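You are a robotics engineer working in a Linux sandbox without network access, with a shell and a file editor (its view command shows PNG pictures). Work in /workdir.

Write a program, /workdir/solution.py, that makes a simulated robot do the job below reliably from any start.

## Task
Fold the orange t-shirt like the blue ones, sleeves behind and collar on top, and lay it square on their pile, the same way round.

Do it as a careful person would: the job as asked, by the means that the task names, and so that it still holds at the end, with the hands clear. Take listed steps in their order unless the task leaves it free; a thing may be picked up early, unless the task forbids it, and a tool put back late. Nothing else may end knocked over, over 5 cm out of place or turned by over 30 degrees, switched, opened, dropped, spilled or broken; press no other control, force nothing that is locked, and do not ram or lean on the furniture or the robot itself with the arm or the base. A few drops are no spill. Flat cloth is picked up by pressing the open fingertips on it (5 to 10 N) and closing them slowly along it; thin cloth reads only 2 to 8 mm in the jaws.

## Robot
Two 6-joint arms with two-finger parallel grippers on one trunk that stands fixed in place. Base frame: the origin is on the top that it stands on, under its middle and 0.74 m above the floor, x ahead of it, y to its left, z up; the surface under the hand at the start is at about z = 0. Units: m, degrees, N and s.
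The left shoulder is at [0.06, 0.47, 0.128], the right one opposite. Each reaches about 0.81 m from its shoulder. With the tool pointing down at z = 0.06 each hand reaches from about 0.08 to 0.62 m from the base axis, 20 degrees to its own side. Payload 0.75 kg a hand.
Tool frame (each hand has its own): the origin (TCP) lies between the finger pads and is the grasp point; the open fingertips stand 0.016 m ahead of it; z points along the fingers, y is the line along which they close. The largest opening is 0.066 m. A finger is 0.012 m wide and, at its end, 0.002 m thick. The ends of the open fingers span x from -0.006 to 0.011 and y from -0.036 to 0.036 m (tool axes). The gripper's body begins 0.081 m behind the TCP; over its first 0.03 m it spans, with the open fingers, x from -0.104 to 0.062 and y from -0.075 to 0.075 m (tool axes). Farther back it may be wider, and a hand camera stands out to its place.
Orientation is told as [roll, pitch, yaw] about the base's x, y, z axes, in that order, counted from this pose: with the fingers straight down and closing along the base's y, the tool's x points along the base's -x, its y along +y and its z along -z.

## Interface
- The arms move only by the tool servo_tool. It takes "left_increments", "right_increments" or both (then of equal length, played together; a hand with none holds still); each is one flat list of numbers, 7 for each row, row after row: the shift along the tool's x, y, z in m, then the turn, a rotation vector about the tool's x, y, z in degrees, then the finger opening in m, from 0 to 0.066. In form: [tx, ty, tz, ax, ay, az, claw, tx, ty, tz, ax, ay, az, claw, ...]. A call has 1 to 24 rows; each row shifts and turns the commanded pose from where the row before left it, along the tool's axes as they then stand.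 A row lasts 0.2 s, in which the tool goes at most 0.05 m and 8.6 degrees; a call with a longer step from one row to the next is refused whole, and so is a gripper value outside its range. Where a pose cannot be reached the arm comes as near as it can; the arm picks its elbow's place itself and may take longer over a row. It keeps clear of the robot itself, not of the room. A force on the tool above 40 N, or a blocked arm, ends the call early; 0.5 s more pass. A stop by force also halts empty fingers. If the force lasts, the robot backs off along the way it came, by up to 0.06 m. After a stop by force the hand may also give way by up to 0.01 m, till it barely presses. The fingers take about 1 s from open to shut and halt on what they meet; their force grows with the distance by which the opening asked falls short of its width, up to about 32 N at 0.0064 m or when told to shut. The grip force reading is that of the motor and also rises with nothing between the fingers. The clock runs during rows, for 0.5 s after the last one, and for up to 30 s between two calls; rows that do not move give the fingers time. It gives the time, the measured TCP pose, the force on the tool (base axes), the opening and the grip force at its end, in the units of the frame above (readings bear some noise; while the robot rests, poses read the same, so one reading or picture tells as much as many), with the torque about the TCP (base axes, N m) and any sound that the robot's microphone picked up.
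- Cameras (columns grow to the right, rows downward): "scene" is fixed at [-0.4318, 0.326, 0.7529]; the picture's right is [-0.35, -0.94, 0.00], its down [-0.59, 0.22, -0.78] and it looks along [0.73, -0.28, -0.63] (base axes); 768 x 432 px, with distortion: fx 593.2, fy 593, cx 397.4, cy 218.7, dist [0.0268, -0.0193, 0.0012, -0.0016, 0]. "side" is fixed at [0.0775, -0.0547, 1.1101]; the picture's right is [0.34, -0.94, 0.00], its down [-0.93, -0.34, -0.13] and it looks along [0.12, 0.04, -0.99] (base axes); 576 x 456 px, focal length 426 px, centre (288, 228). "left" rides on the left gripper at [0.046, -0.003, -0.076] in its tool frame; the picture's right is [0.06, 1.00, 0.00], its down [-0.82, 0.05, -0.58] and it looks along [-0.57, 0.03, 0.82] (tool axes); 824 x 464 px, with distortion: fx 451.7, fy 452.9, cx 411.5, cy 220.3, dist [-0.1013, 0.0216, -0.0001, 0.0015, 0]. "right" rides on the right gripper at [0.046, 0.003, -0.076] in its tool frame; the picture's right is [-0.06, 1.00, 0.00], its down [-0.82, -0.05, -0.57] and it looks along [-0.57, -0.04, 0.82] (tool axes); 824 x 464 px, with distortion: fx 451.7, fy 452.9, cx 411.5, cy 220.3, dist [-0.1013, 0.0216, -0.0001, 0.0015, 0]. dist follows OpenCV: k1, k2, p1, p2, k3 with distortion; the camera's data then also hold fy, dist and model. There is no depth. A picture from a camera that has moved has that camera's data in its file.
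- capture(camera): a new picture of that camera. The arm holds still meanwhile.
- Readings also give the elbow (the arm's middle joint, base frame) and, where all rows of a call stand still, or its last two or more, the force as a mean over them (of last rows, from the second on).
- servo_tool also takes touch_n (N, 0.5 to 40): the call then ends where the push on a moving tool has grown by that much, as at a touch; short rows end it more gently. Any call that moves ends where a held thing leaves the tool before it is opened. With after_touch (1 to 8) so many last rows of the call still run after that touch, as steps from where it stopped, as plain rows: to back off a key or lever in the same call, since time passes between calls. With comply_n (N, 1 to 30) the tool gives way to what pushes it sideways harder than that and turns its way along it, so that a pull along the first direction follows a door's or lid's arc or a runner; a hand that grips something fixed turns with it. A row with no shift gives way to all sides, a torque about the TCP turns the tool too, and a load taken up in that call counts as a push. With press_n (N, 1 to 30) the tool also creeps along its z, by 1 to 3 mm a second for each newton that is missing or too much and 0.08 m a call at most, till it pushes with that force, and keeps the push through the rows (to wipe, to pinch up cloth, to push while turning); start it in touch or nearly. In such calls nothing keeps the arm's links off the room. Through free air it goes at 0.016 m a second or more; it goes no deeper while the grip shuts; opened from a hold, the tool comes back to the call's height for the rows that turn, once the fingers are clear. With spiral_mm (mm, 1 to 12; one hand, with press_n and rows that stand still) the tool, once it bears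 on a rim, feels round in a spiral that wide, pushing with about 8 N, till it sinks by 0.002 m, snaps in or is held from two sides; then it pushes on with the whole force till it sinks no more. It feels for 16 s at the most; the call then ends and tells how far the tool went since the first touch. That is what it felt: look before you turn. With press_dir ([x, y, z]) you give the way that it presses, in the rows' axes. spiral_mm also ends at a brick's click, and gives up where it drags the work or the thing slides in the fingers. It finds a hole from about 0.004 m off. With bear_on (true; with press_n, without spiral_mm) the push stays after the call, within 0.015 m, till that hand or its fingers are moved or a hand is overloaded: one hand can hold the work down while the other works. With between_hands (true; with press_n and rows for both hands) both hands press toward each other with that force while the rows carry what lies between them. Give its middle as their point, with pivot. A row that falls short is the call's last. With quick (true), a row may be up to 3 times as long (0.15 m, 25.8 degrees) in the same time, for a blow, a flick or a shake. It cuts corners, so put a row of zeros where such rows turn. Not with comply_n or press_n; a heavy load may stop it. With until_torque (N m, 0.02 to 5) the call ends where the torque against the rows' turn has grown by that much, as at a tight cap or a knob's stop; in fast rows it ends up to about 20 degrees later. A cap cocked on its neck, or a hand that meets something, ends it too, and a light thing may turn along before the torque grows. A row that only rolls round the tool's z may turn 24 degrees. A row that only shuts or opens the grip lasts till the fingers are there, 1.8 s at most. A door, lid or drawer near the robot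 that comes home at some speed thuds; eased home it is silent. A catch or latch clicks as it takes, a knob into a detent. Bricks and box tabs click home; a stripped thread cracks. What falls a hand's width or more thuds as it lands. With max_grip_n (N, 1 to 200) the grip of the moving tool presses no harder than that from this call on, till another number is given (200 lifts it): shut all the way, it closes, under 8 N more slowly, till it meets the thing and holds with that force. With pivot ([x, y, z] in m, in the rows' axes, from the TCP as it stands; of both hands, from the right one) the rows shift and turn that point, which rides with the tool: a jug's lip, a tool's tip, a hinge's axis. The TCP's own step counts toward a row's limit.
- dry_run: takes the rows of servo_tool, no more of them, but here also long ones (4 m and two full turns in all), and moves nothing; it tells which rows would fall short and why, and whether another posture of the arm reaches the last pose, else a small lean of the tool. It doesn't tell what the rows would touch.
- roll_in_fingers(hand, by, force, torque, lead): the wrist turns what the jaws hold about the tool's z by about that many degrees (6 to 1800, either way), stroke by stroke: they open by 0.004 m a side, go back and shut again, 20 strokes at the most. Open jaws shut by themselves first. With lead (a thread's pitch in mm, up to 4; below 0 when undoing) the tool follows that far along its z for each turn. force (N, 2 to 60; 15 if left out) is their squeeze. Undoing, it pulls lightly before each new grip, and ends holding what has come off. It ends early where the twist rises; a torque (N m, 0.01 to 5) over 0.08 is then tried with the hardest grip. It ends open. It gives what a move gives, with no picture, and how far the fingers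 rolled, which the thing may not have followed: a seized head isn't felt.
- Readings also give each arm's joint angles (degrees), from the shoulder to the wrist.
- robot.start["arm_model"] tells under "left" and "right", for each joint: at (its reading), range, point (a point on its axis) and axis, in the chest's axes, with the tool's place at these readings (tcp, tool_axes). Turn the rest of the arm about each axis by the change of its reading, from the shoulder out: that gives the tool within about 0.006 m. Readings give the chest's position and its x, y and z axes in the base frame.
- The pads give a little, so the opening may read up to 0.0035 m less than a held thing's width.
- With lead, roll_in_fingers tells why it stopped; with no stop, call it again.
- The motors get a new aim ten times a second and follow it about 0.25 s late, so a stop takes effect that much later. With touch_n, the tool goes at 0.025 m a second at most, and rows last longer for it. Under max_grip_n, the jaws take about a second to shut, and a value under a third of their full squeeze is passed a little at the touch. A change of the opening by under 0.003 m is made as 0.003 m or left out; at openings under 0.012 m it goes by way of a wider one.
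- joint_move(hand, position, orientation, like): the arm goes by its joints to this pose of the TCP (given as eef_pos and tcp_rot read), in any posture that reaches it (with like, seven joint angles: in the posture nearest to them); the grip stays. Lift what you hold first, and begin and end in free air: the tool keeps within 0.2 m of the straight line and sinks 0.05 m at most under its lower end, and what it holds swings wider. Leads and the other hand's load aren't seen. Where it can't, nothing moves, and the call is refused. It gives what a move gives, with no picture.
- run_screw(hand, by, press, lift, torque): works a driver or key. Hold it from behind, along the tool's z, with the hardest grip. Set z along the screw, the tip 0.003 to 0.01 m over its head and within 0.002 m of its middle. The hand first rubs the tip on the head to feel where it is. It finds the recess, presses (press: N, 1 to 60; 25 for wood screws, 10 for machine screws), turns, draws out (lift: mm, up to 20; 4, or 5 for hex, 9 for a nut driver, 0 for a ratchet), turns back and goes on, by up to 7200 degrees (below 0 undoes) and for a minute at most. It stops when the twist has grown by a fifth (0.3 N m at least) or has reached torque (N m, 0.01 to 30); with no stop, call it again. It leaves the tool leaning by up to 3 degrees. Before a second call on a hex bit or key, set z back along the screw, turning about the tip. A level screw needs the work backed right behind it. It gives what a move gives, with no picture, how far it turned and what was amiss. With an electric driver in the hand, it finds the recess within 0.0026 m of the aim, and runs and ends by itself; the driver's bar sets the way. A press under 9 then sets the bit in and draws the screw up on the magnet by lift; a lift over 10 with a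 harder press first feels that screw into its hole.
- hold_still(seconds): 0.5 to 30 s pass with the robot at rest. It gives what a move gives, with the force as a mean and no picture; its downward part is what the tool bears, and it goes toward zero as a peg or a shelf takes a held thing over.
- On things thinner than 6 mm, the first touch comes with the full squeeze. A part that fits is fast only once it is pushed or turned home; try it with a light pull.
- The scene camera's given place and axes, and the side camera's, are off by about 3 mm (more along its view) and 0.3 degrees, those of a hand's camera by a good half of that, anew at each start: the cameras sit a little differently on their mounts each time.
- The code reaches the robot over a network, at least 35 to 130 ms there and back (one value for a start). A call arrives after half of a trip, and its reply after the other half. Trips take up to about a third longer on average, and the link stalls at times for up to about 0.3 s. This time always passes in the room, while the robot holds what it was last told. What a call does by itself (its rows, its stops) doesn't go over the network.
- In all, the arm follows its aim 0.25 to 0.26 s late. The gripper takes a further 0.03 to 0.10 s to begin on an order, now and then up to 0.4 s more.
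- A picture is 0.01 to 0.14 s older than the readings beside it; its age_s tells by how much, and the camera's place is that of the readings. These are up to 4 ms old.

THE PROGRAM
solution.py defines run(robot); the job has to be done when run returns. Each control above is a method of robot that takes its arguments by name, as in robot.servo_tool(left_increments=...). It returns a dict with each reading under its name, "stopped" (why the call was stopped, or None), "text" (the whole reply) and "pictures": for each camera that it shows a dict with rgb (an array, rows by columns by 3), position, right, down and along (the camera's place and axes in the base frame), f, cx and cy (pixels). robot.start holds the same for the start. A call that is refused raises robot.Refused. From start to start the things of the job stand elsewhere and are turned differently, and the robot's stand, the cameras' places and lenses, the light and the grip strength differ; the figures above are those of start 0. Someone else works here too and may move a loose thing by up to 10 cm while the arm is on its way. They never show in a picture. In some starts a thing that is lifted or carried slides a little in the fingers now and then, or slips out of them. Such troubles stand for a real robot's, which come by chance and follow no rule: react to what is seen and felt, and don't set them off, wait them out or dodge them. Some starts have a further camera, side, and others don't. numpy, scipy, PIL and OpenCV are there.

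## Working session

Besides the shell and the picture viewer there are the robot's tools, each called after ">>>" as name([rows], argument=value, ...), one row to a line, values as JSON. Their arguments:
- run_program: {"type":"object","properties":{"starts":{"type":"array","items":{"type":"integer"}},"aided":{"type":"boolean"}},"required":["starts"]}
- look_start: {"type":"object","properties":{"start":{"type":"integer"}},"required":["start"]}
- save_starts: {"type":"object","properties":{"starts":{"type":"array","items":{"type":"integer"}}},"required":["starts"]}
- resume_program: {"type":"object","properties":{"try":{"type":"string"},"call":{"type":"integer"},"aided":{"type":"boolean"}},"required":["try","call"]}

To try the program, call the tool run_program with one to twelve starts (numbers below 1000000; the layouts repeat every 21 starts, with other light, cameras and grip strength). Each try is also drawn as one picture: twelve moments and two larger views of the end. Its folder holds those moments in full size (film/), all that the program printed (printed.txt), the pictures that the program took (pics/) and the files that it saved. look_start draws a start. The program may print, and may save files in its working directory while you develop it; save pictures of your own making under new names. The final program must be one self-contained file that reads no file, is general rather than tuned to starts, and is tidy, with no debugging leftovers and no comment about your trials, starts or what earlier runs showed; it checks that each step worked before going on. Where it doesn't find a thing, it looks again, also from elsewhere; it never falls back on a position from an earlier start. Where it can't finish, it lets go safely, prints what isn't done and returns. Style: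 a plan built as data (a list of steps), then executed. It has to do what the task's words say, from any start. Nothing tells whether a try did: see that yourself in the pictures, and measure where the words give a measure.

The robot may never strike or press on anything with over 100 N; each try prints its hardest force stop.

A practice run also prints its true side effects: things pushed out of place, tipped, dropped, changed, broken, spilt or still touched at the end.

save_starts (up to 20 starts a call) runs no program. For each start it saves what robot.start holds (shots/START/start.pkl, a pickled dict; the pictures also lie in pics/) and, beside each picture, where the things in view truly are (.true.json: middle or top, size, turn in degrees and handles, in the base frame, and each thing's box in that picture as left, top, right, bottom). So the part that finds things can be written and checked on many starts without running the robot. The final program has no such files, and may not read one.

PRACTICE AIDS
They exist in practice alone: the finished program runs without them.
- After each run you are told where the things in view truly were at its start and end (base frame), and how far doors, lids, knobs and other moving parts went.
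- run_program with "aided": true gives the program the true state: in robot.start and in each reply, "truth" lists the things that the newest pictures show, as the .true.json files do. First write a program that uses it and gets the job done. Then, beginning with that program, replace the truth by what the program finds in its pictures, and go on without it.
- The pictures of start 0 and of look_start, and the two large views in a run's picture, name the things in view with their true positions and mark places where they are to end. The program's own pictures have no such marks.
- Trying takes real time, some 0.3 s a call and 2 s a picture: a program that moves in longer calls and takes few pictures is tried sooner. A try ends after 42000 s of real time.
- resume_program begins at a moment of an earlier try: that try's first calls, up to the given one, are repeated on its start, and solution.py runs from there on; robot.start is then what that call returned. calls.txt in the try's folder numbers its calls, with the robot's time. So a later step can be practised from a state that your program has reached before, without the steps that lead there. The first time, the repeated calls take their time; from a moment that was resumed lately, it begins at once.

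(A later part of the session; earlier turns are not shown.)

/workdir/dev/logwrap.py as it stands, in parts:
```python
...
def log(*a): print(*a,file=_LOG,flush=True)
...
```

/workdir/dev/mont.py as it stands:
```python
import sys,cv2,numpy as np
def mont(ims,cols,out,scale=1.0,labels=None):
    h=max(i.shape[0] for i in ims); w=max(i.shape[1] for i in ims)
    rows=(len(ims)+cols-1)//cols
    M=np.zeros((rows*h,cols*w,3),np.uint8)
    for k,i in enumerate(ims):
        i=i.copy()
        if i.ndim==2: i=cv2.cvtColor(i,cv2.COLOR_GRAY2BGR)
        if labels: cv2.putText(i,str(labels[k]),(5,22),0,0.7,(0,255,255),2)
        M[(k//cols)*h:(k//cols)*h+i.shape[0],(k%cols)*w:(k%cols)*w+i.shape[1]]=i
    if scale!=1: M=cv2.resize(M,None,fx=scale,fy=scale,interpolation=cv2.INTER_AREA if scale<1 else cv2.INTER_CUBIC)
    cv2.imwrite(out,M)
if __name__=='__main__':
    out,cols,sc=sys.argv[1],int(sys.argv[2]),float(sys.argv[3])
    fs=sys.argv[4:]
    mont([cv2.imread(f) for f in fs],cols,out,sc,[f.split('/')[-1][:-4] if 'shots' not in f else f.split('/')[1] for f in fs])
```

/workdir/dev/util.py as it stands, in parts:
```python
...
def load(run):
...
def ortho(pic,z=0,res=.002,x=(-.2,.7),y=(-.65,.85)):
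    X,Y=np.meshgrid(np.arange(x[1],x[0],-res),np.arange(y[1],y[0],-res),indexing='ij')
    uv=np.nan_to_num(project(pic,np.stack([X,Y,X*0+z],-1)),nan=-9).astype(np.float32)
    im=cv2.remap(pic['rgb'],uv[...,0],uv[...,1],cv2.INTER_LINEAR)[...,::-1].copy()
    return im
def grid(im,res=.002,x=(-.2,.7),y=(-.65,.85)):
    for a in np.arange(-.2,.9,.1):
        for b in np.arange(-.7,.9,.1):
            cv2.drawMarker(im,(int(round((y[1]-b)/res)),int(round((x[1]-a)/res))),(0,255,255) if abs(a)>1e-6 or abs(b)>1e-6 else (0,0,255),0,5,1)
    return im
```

View /workdir/view/a.png

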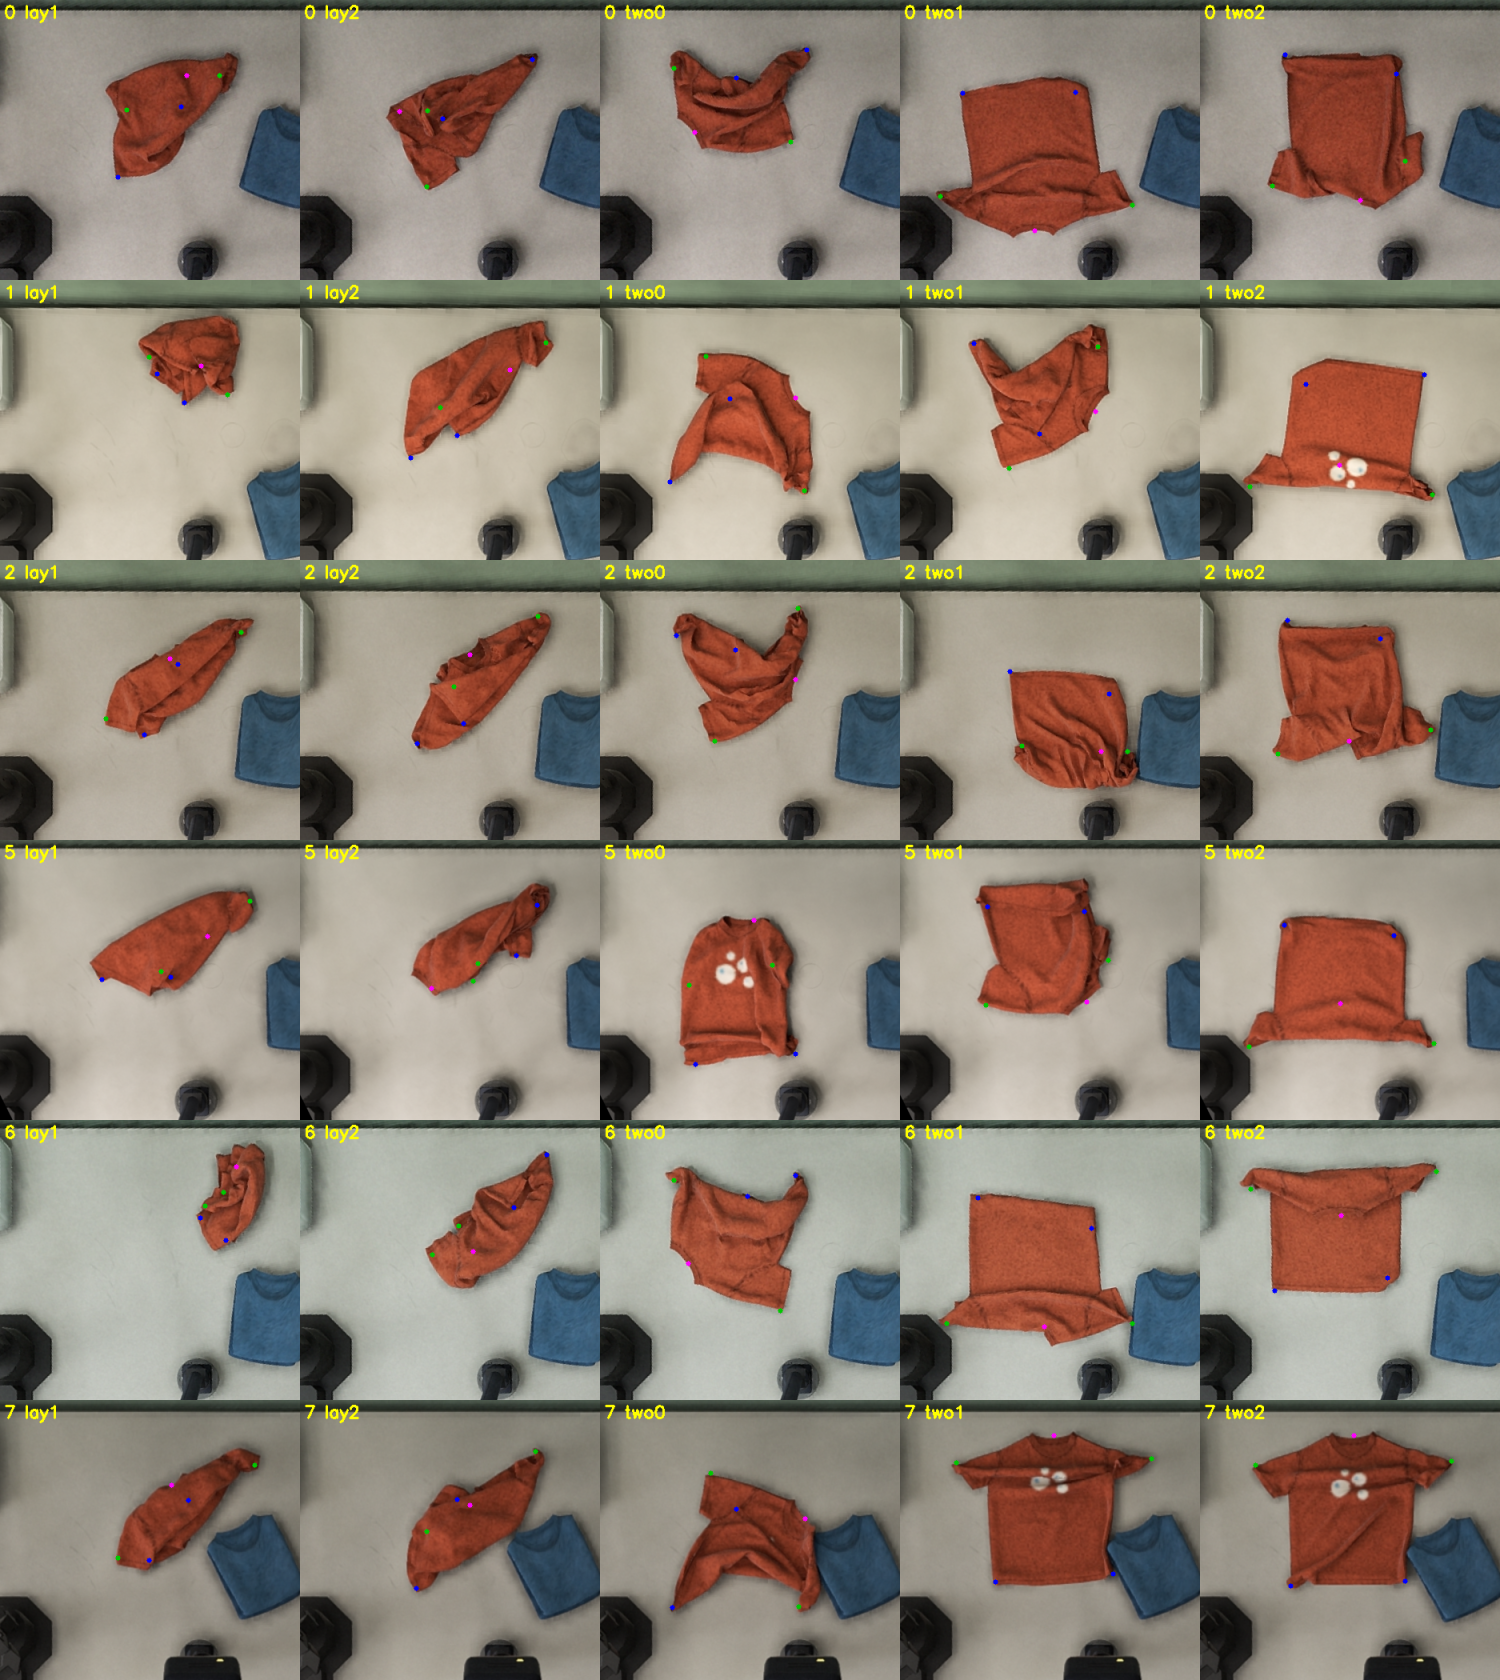

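View /workdir/view/b.png

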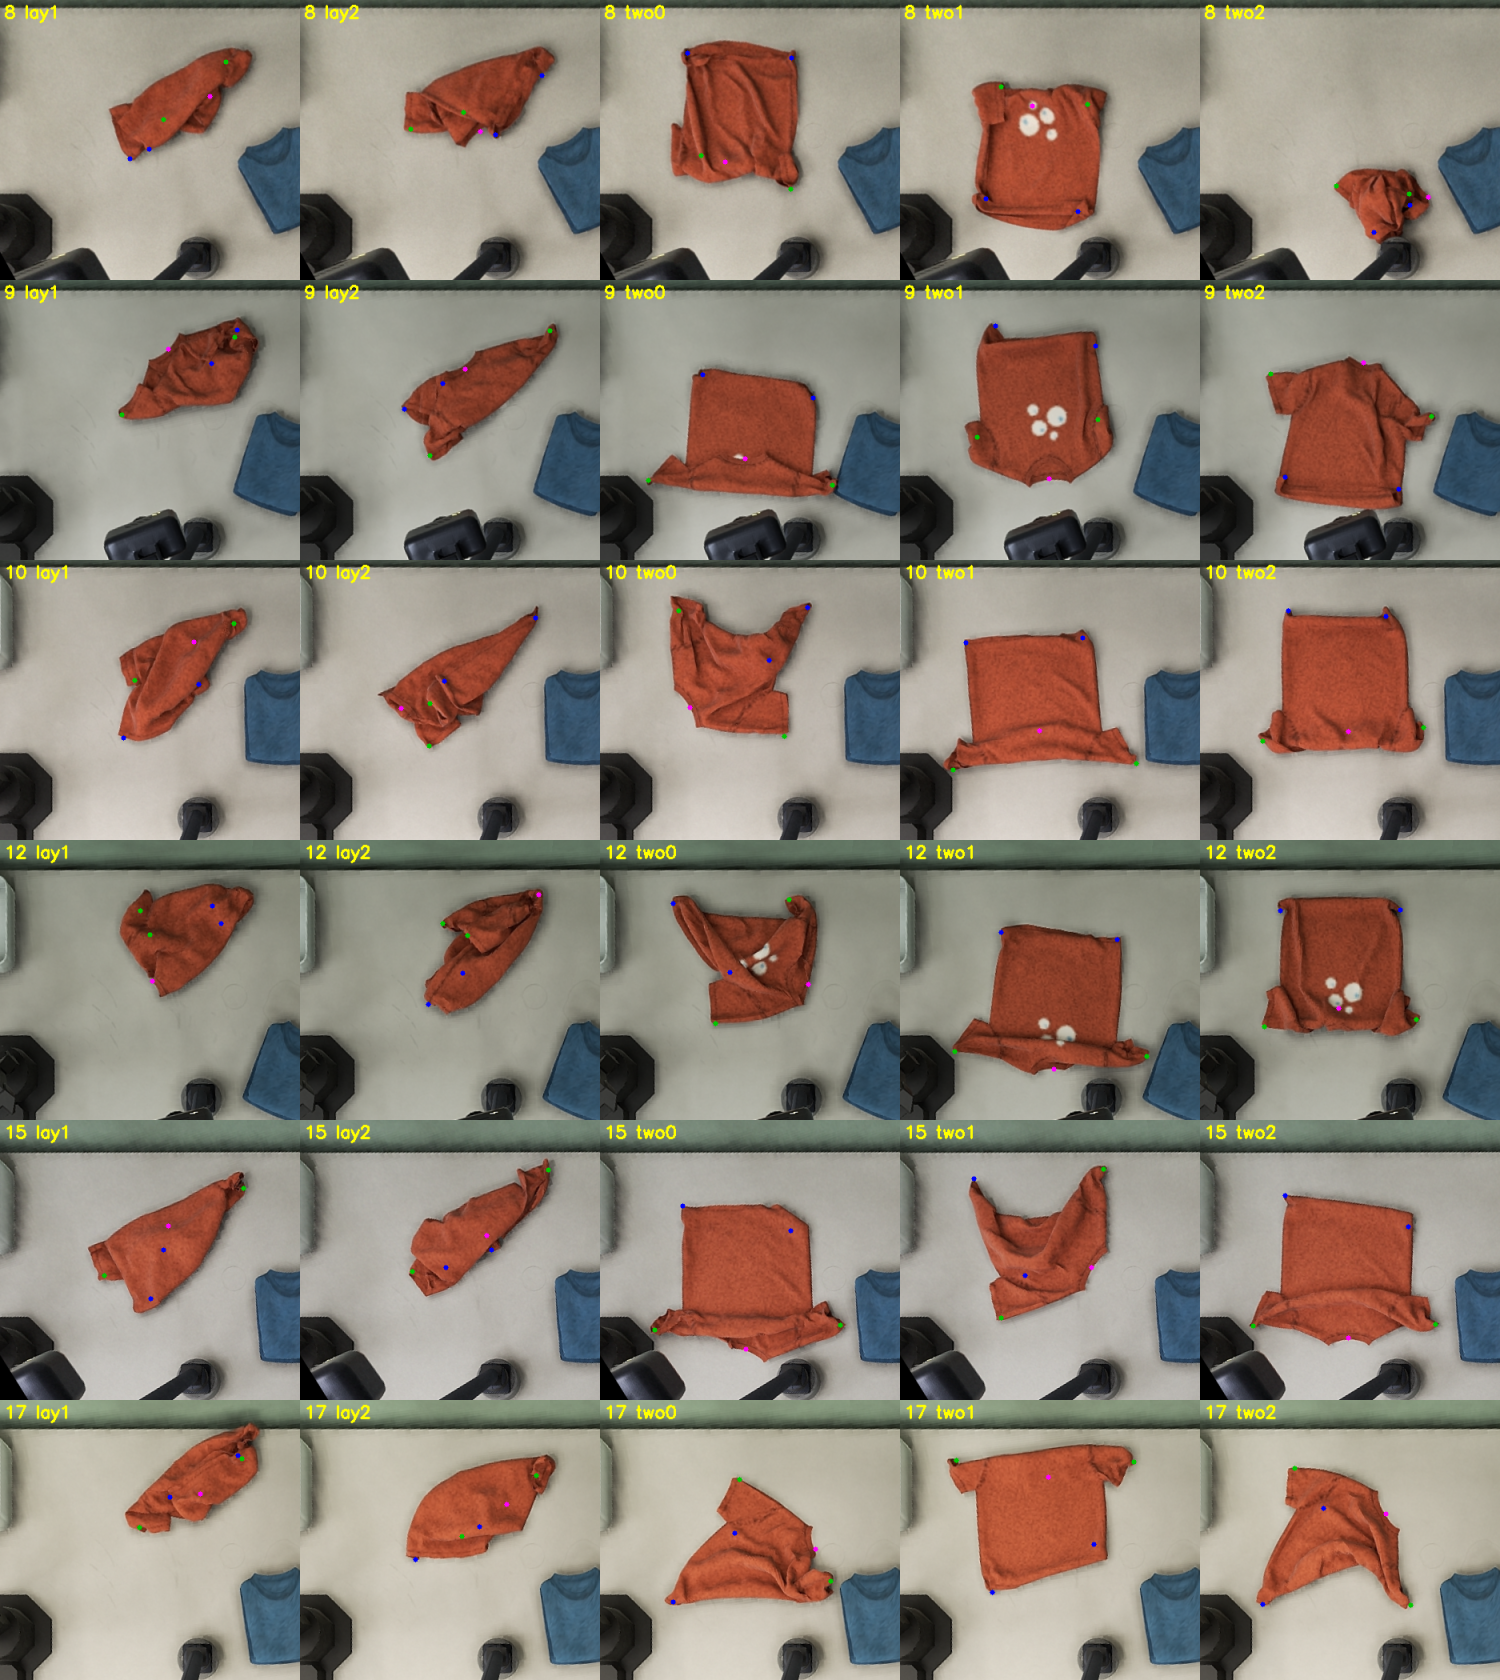

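```bash
cd /workdir
python3 - <<'E'
import sys; sys.path.insert(0,'dev')
from util import *
ims=[];lab=[]
for run,tag in (('runs/007_start7','two2'),('runs/007_start0','two1'),('runs/007_start15','two2')):
    last={}
    for n,name,kw,d in load(run):
        if name=='mark' and kw==tag:
            print(run,n,d['truth_now']['own_corners'],d['truth_now']['neck'])
            ims.append(last['left']['rgb'][...,::-1].copy()); 
            a=ortho(last['left'],.003,.00125,(.05,.63),(-.3,.55)); b=ortho(last['side'],.003,.00125,(.05,.63),(-.3,.55))
            ims+= [grid(a,.00125,(.05,.63),(-.3,.55)),grid(b,.00125,(.05,.63),(-.3,.55))]
        elif name!='mark': last.update(d.get('pictures') or {})
mont(ims,3,'view/a.png',0.8)
E
grep -A12 -m1 "lay2" runs/007_start0/log.txt | cut -c1-170; grep -h "lifted" runs/007*/log.txt | awk '{print $(NF-1)}' | sort | uniq -c | tr '\n' ';'
```

```text
runs/007_start7 81 [[0.185, 0.273, 0.007], [0.199, -0.011, 0.008], [0.499, -0.128, 0.009], [0.489, 0.362, 0.005]] [0.562, 0.116, 0.002]
runs/007_start0 70 [[0.419, 0.344, 0.012], [0.42, 0.062, 0.002], [0.137, -0.079, 0.011], [0.16, 0.399, 0.014]] [0.075, 0.164, 0.002]
runs/007_start15 90 [[0.463, 0.289, 0.007], [0.384, -0.019, 0.001], [0.14, -0.089, 0.022], [0.136, 0.367, 0.008]] [0.107, 0.13, 0.002]
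#35 t=63.4 real=804 lay2 hem [[0.355, 0.143, 0.026], [0.503, -0.081, 0.031]] slv [[0.375, 0.182, 0.026], [0.184, 0.184, 0.003]] neck [0.372, 0.252, 0.018] open 0.4
pair 1 3 [0.086 0.01  0.059 0.004]
    press t=70.1 left [0.203 0.178 0.023] [ 0.  0. 41.] err mm [4.3 0.2 2.6] F [1.4, 0.0, 3.0] op 0.0392 0.0
    press t=70.1 right [ 0.499 -0.07   0.021] [ 5. 11. 66.] err mm [ 5.6 -4.7  1.9] F [-4.7, -5.2, 3.5] op 0.041 0.1
    press t=71.0 left [0.203 0.177 0.019] [ 0.  0. 41.] err mm [ 4.5 -0.5  2.9] F [2.4, -2.2, 4.2] op 0.0392 0.0
    press t=71.0 right [ 0.501 -0.068  0.021] [ 6. 11. 66.] err mm [ 7.3 -2.5 11.7] F [9.2, 5.7, 13.7] op 0.0412 0.7
    press t=71.8 left [0.203 0.176 0.017] [ 0.  0. 41.] err mm [ 4.9 -1.4  4.2] F [1.1, -0.1, 6.4] op 0.0392 0.0
    press t=71.8 right [ 0.501 -0.068  0.021] [ 6. 11. 66.] err mm [ 7.4 -2.4 11.7] F [8.8, 6.8, 13.3] op 0.0412 0.3
    press t=72.6 left [0.203 0.175 0.016] [ 1.  0. 41.] err mm [ 5.2 -2.6  6.9] F [1.4, 0.5, 13.0] op 0.039 0.1
    press t=72.6 right [ 0.501 -0.068  0.021] [ 6. 11. 66.] err mm [ 7.3 -2.4 11.7] F [8.5, 5.1, 13.6] op 0.0412 0.7
    shut t=74.7 left [0.202 0.172 0.016] [ 1.  0. 41.] err mm [ 3.6 -5.4  6.5] F [-0.7, -1.9, 9.2] op 0.0032 32.4
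    shut t=74.7 right [ 0.499 -0.064  0.021] [ 6. 11. 66.] err mm [ 5.7  1.2 11.6] F [7.2, 6.6, 12.0] op 0.004 31.9
    lifted t=76.1 left [0.197 0.182 0.062] [-1.  0. 41.] err mm [-1.4  4.6 -7.6] F [-0.9, 0.1, -6.2] op 0.003 32.1
      2 0.0;      1 0.0007;      1 0.0018;      2 0.002;      2 0.0023;      2 0.0026;      4 0.0027;      2 0.0028;      2 0.0029;      6 0.003;      3 0.0031;      7 0.0032;      2 0.0033;      5 0.0034;      3 0.0035;      5 0.0036;      6 0.0037;      3 0.0038;      7 0.0039;      5 0.004;      4 0.0042;      1 0.0043;      2 0.0044;      2 0.0045;      5 0.0046;      1 0.0047;      2 0.0048;      1 0.005;      1 0.0051;      1 0.0053;      1 0.0054;      1 0.0062;      1 0.0065;      1 0.0067;      1 0.0068;      1 0.0074;      1 0.0075;
```

View /workdir/view/a.png

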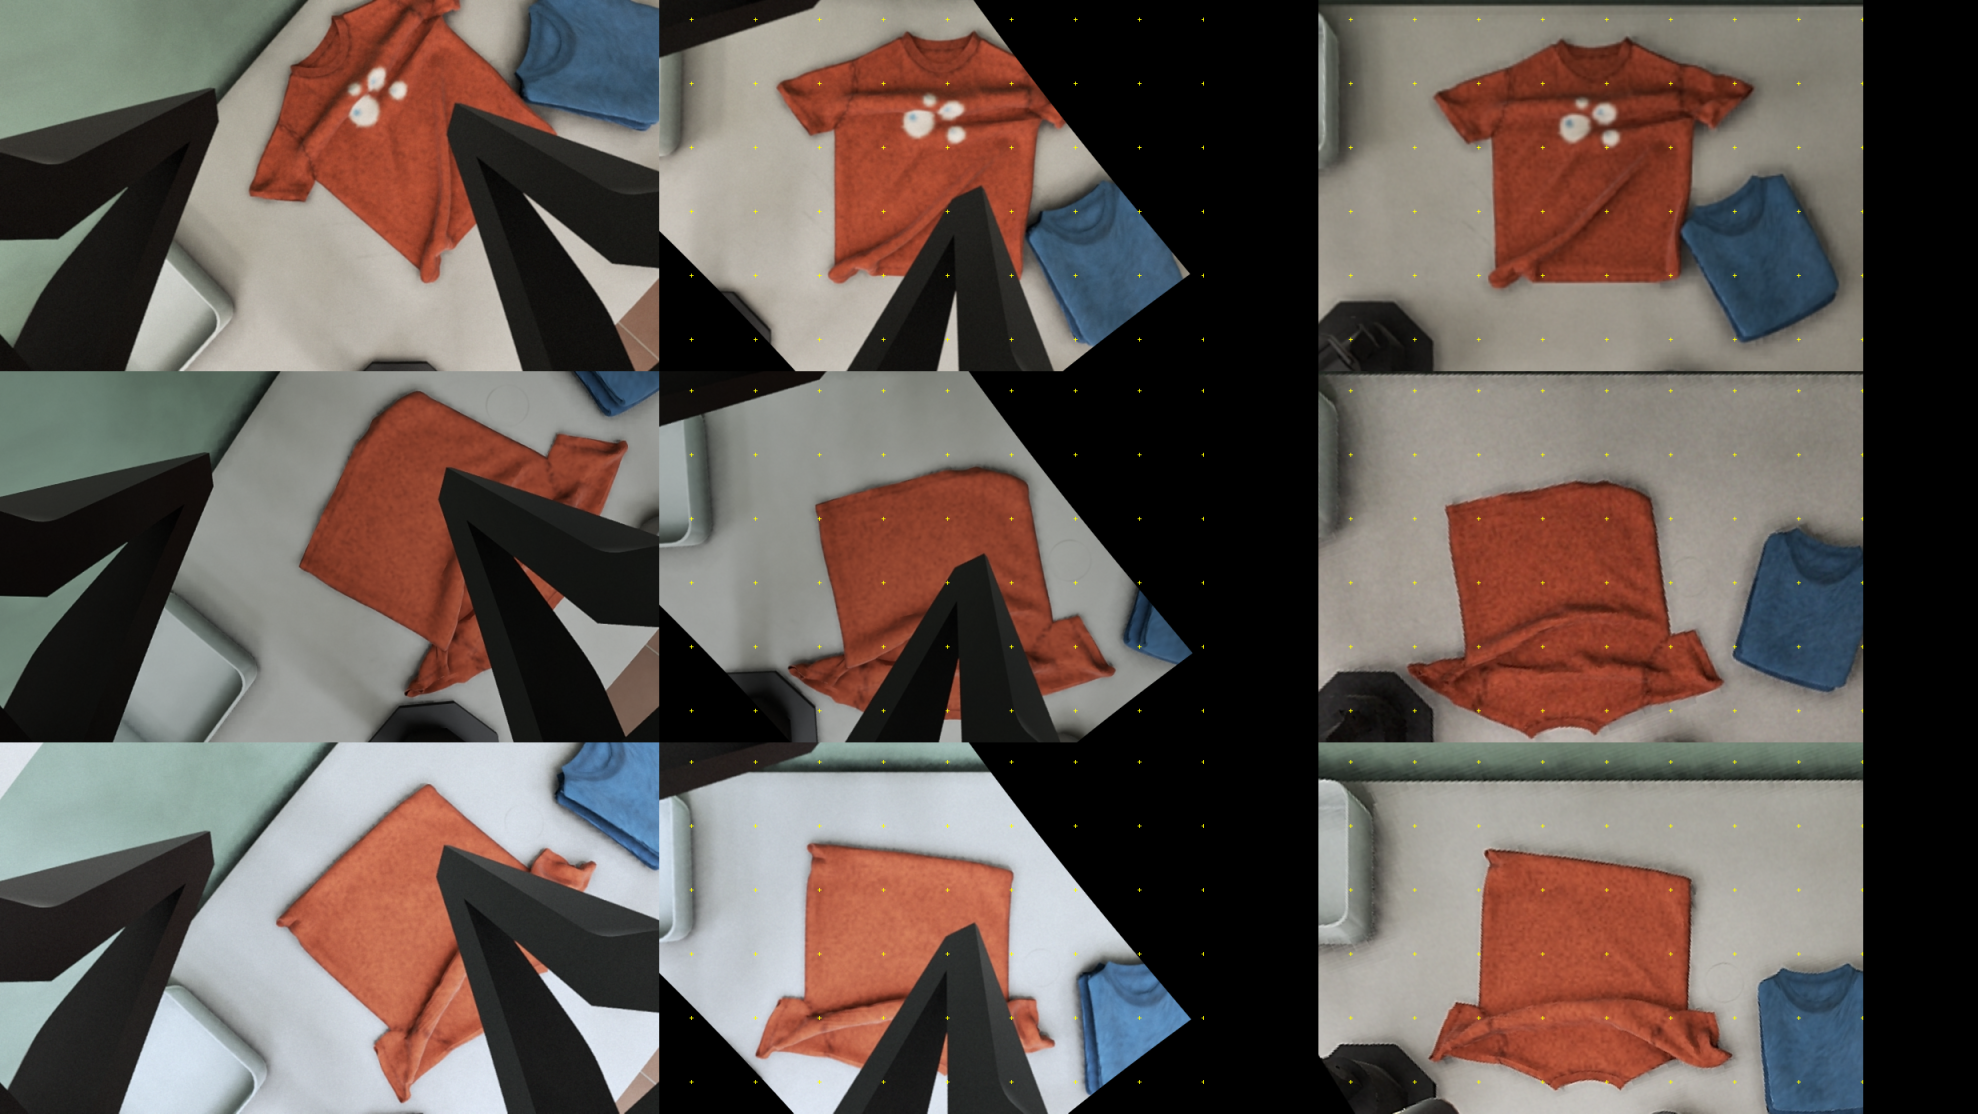

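```bash
cd /workdir; ls; cat dev/logwrap.py; cat dev/lib2.py
```

```text
dev
pics
runs
shots
solution.py
start0
view
import pickle as _pickle, time as _time, os as _os
_LOG=open('log.txt','w'); _T0=_time.time()
START_NO=int(_os.getcwd().split('start')[-1].split('_')[0]) if 'start' in _os.getcwd() else 0
def log(*a): print(*a,file=_LOG,flush=True)
class Logged:
    """development only: records each call and reply"""
    STD=('time:','left_','right_','chest','left joints','right joints','stops so far')
    def __init__(s,r): s._r=r; s.start=r.start; s.Refused=r.Refused; s._n=0; s._f=open('log.pkl','wb'); s.truth=None; s.t=0; s._w('start',{},r.start)
    def _w(s,name,kw,rep):
        d={k:v for k,v in rep.items() if k!='pictures'}
        if rep.get('pictures'):
            import cv2
            d['pictures']={c:{k:(v if k!='rgb' else cv2.imencode('.png',v)[1]) for k,v in p.items()} for c,p in rep['pictures'].items()}
        for o in rep.get('truth') or []:
            if 'orange' in o['name']: s.truth=o
            if 'blue' in o['name'] and o['centre'][2]>.02: s.pile=o
        s.t=rep.get('time',s.t)
        _pickle.dump((s._n,name,kw,d),s._f); s._f.flush()
    def mark(s,tag,**kw):
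        _pickle.dump((s._n,'mark',tag,dict(kw,truth_now=s.truth)),s._f); s._f.flush()
        o=s.truth
        log('#%d t=%.1f real=%.0f'%(s._n,s.t,_time.time()-_T0),tag,('hem %s slv %s neck %s open %s'%(o['own_corners'][:2],o['own_corners'][2:],o['neck'],o['lies_open'])) if o else '')
    def __getattr__(s,name):
        f=getattr(s._r,name)
        def g(**kw):
            try: rep=f(**kw)
            except s.Refused as e:
                log('  #%d %s REFUSED %s'%(s._n+1,name,e)); raise
            s._n+=1; s._w(name,kw,rep)
            ex=[l for l in rep['text'].split('\n') if not l.startswith(s.STD)]
            if ex and name!='capture': log('  !! #%d %s: %s'%(s._n,name,' | '.join(ex)))
            return rep
        return g
import numpy as np, cv2
from scipy.spatial.transform import Rotation as Rot
from scipy import ndimage as ndi
np.set_printoptions(precision=3,suppress=True,linewidth=200)
cv2.setNumThreads(1)
R0=np.diag([-1.,1,-1])
SH={'left':np.array([.06,.47,.128]),'right':np.array([.06,-.47,.128])}
UP,FORE,HAND=np.hypot(.3,.0596),.3,.2
def rpy2R(r): return Rot.from_euler('xyz',r,degrees=True).as_matrix()@R0
def azim(h,v): v=np.asarray(v); return np.arctan2(v[...,1]-SH[h][1],v[...,0]-SH[h][0])
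def axes(h,v):
    v=np.asarray(v,float)
    return (Rot.from_rotvec(azim(h,v)[...,None]*[0,0,1.])*Rot.from_euler('YXZ',v[...,3:6]*[-1,1,1],degrees=True)).as_matrix()@R0
def angles(h,p,R):
    a=(Rot.from_euler('z',-azim(h,p))*Rot.from_matrix(R@R0)).as_euler('YXZ',degrees=True)
    return np.array([-a[0],a[1],a[2]])
def least_tilt(h,P,reach=.59):
    P=np.atleast_2d(P); t=np.radians(np.arange(-20,121,.5))
    r=np.hypot(*(P[:,:2]-SH[h][:2]).T)[:,None]-HAND*np.sin(t); z=P[:,2:3]-SH[h][2]+HAND*np.cos(t)
    d=np.hypot(r,z); fore=np.arctan2(z,r)-np.arccos(np.clip((FORE**2+d*d-UP**2)/(2*FORE*d),-1,1))
    bad=np.maximum((d-reach)*500,np.degrees(fore-t)+90-120)
    return np.degrees(t[np.argmin(np.maximum(bad,0)+t*1e-3,1)])
def V(p,t=0,s=0,o=0,l=0): return np.array([*p,t,l,s,o],float)
def unit(v): v=np.asarray(v,float); return v/(np.linalg.norm(v)+1e-12)
def project(pic,P):
    d=np.asarray(P,float)-pic['position']
    z=d@pic['along']; z=np.where(z>1e-3,z,np.nan); x=d@pic['right']/z; y=d@pic['down']/z
    if 'dist' in pic:
        k1,k2,p1,p2,k3=pic['dist']; r=x*x+y*y; g=np.where(r<2,1+k1*r+k2*r*r+k3*r**3,np.nan)
        x,y=x*g+2*p1*x*y+p2*(r+2*x*x),y*g+p1*(r+2*y*y)+2*p2*x*y
    return np.stack([x*pic['f']+pic['cx'],y*pic.get('fy',pic['f'])+pic['cy']],-1)
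RES=.002; XM,YM=.66,.6; NX,NY=380,560
GX,GY=np.meshgrid(XM-RES*np.arange(NX),YM-RES*np.arange(NY),indexing='ij')
def cell(p): p=np.asarray(p); return np.stack([(YM-p[...,1])/RES,(XM-p[...,0])/RES],-1)
def place(c): c=np.asarray(c,float); return np.stack([XM-c[...,1]*RES,YM-c[...,0]*RES],-1)
def rectify(pic,z=0):
    uv=np.nan_to_num(project(pic,np.stack([GX,GY,GX*0+z],-1)),nan=-9).astype(np.float32)
    return cv2.remap(pic['rgb'],uv[...,0],uv[...,1],cv2.INTER_LINEAR)
def orange(rgb):
    f=rgb.astype(np.float32); m=((f[...,0]-f[...,1])/(f.sum(-1)+30)>.17)
    lab,n=ndi.label(m)
    return ndi.binary_fill_holes(lab==1+np.argmax(ndi.sum(m,lab,range(1,n+1)))) if n else m
def outline(m): return place(max(cv2.findContours(m.astype(np.uint8),cv2.RETR_EXTERNAL,cv2.CHAIN_APPROX_NONE)[0],key=len)[:,0])
def inward(m,p,d=.018,r=.035):
    w=m&(np.hypot(GX-p[0],GY-p[1])<r)
    if not w.any(): return np.array(p[:2]),np.array([1.,0])
    u=unit([GX[w].mean()-p[0],GY[w].mean()-p[1]]); return np.array(p[:2])+u*d,u
PARK={'left':V([.25,.62,.3],20,0,.066),'right':V([.27,-.55,.3],20,0,.066)}
class Bot:
    def __init__(s,robot):
        s.r=robot; s.last=robot.start; s.cmd={h:s.pose(h) for h in SH}
    def pose(s,h):
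        p=np.array(s.last[h+'_eef_pos'])
        return np.r_[p,angles(h,p,rpy2R(s.last[h+'_tcp_rot'])),min(.066,s.last[h+'_opening'])]
    def show(s,tag='',hands=SH):
        L=s.last
        for h in hands:
            v=s.pose(h)
            log('    %s t=%.1f'%(tag,L['time']),h,v[:3],np.round(v[3:6]),'err mm',np.round((v-s.cmd[h])[:3]*1000,1),'F',L[h+'_wrist_force'],'op',L[h+'_opening'],L[h+'_gripper_force'])
    def play(s,tracks,**kw):
        n=max(len(t) for t in tracks.values()); rows={}
        for h,t in tracks.items():
            t=np.array([s.cmd[h]]+list(t)+[t[-1]]*(n-len(t))); R=Rot.from_matrix(axes(h,t))
            rows[h]=np.c_[R[:-1].inv().apply(np.diff(t[:,:3],axis=0)),(R[:-1].inv()*R[1:]).as_rotvec(degrees=True),np.clip(t[1:,6],0,.066)]
            s.cmd[h]=t[-1]
        for k in range(0,n,24):
            s.last=s.r.servo_tool(**{h+'_increments':rows[h][k:k+24].ravel().tolist() for h in rows},**kw)
            if s.last['stopped'] or 'out of reach' in s.last['text']:
                for h in rows: s.cmd[h]=np.r_[s.pose(h)[:6],s.cmd[h][6]]
                return False
        return True
    def track(s,ways,speed=.048,turn=8.3):
        P={h:np.array([s.cmd[h]]+[np.array(w,float) for w in ws]) for h,ws in ways.items()}
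        m=max(len(p) for p in P.values())-1; u=np.linspace(0,m,m*30+1)
        D={h:np.stack([np.interp(u,np.arange(len(p)),p[:,i]) for i in range(7)],1) for h,p in P.items()}
        cost=np.zeros(len(u)-1)
        for h,d in D.items():
            d[1:,3]=np.maximum(d[:,3],least_tilt(h,d))[1:]
            R=Rot.from_matrix(axes(h,d))
            cost=np.max([cost,np.linalg.norm(np.diff(d[:,:3],axis=0),axis=1)/speed,np.degrees((R[:-1].inv()*R[1:]).magnitude())/turn,np.abs(np.diff(d[:,6]))/.022],0)
        c=np.r_[0,np.cumsum(cost+1e-9)]
        if c[-1]>2: w=np.ones(int(np.ceil(c[-1]+1.0))); w[0]=w[-1]=.5
        else: w=np.ones(max(1,int(np.ceil(c[-1]))))
        at=np.cumsum(w)/w.sum()*c[-1]
        return {h:np.stack([np.interp(at,c,d[:,i]) for i in range(7)],1) for h,d in D.items()}
    def move(s,ways,speed=.048,turn=8.3,wait=0,**kw):
        t=s.track(ways,speed,turn)
        return s.play({h:list(v)+[v[-1]]*wait for h,v in t.items()},**kw)
    def cap(s,c): return s.r.capture(camera=c)['pictures'][c]
    def attitude(s,h,p,along=None):
        """tilt, lean, spin with level fingertips whose gap runs along `along`"""
        need=max(0,least_tilt(h,np.array([p[0],p[1],.035]),.585)[0]); az=azim(h,p)
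        d=0 if along is None else (np.arctan2(along[1],along[0])-az+np.pi/2)%np.pi-np.pi/2
        if need>0:
            lim=np.arccos(min(1,np.sin(np.radians(need))/np.sin(np.radians(50))))*.8; d=np.clip(d,-lim,lim)
        t=np.arcsin(min(.82,np.sin(np.radians(need))/max(np.cos(d),1e-3)))
        return angles(h,p,Rot.from_euler('ZY',[az+d,-t]).as_matrix()@R0)
    def pinch(s,goals,w=.04,force=11,look=True):
        near={}
        for h,(p,along) in goals.items():
            g=np.r_[p[:2],0,s.attitude(h,p,along),w]; g[:3]+=-axes(h,g)[:,2]*.016+[0,0,.012]; near[h]=g
        s.move({h:[np.r_[g[:2],max(.13,min(.2,s.cmd[h][2])),g[3:]],g+[0,0,.05,0,0,0,0]] for h,g in near.items()})
        for h in near:
            if look: s.cap(h)
            near[h][:2]-=.7*(s.pose(h)-s.cmd[h])[:2]
        s.move({h:[g-[0,0,.008,0,0,0,0]] for h,g in near.items()},speed=.02)
        for k in range(5):
            s.show('press',near); step={}
            for h in near:
                F=s.last[h+'_wrist_force'][2]; r=np.hypot(*(s.cmd[h]-np.r_[SH[h],0,0,0,0])[:2])
                if F<force-2.5: step[h]=[s.cmd[h]-[0,0,np.clip((force-F)*r*r/280+.001,.003,.014),0,0,0,0]]
            if not step: break
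            s.play(step)
        s.play({h:[np.r_[s.cmd[h][:6],0]] for h in near}); s.show('shut',near)
        s.move({h:[s.cmd[h]+[0,0,.06,0,0,0,0]] for h in near},speed=.03); s.show('lifted',near)
        return all(s.last[h+'_opening']>.0005 for h in near)
    def release(s,hands,w=.035):
        s.play({h:[np.r_[s.cmd[h][:6],w]] for h in hands})
        s.move({h:[s.cmd[h]+np.r_[-axes(h,s.cmd[h])[:,2]*.05+[0,0,.04],0,0,0,0],s.cmd[h]+np.r_[-axes(h,s.cmd[h])[:,2]*.08+[0,0,.12],0,0,0,0],PARK[h]] for h in hands})
```

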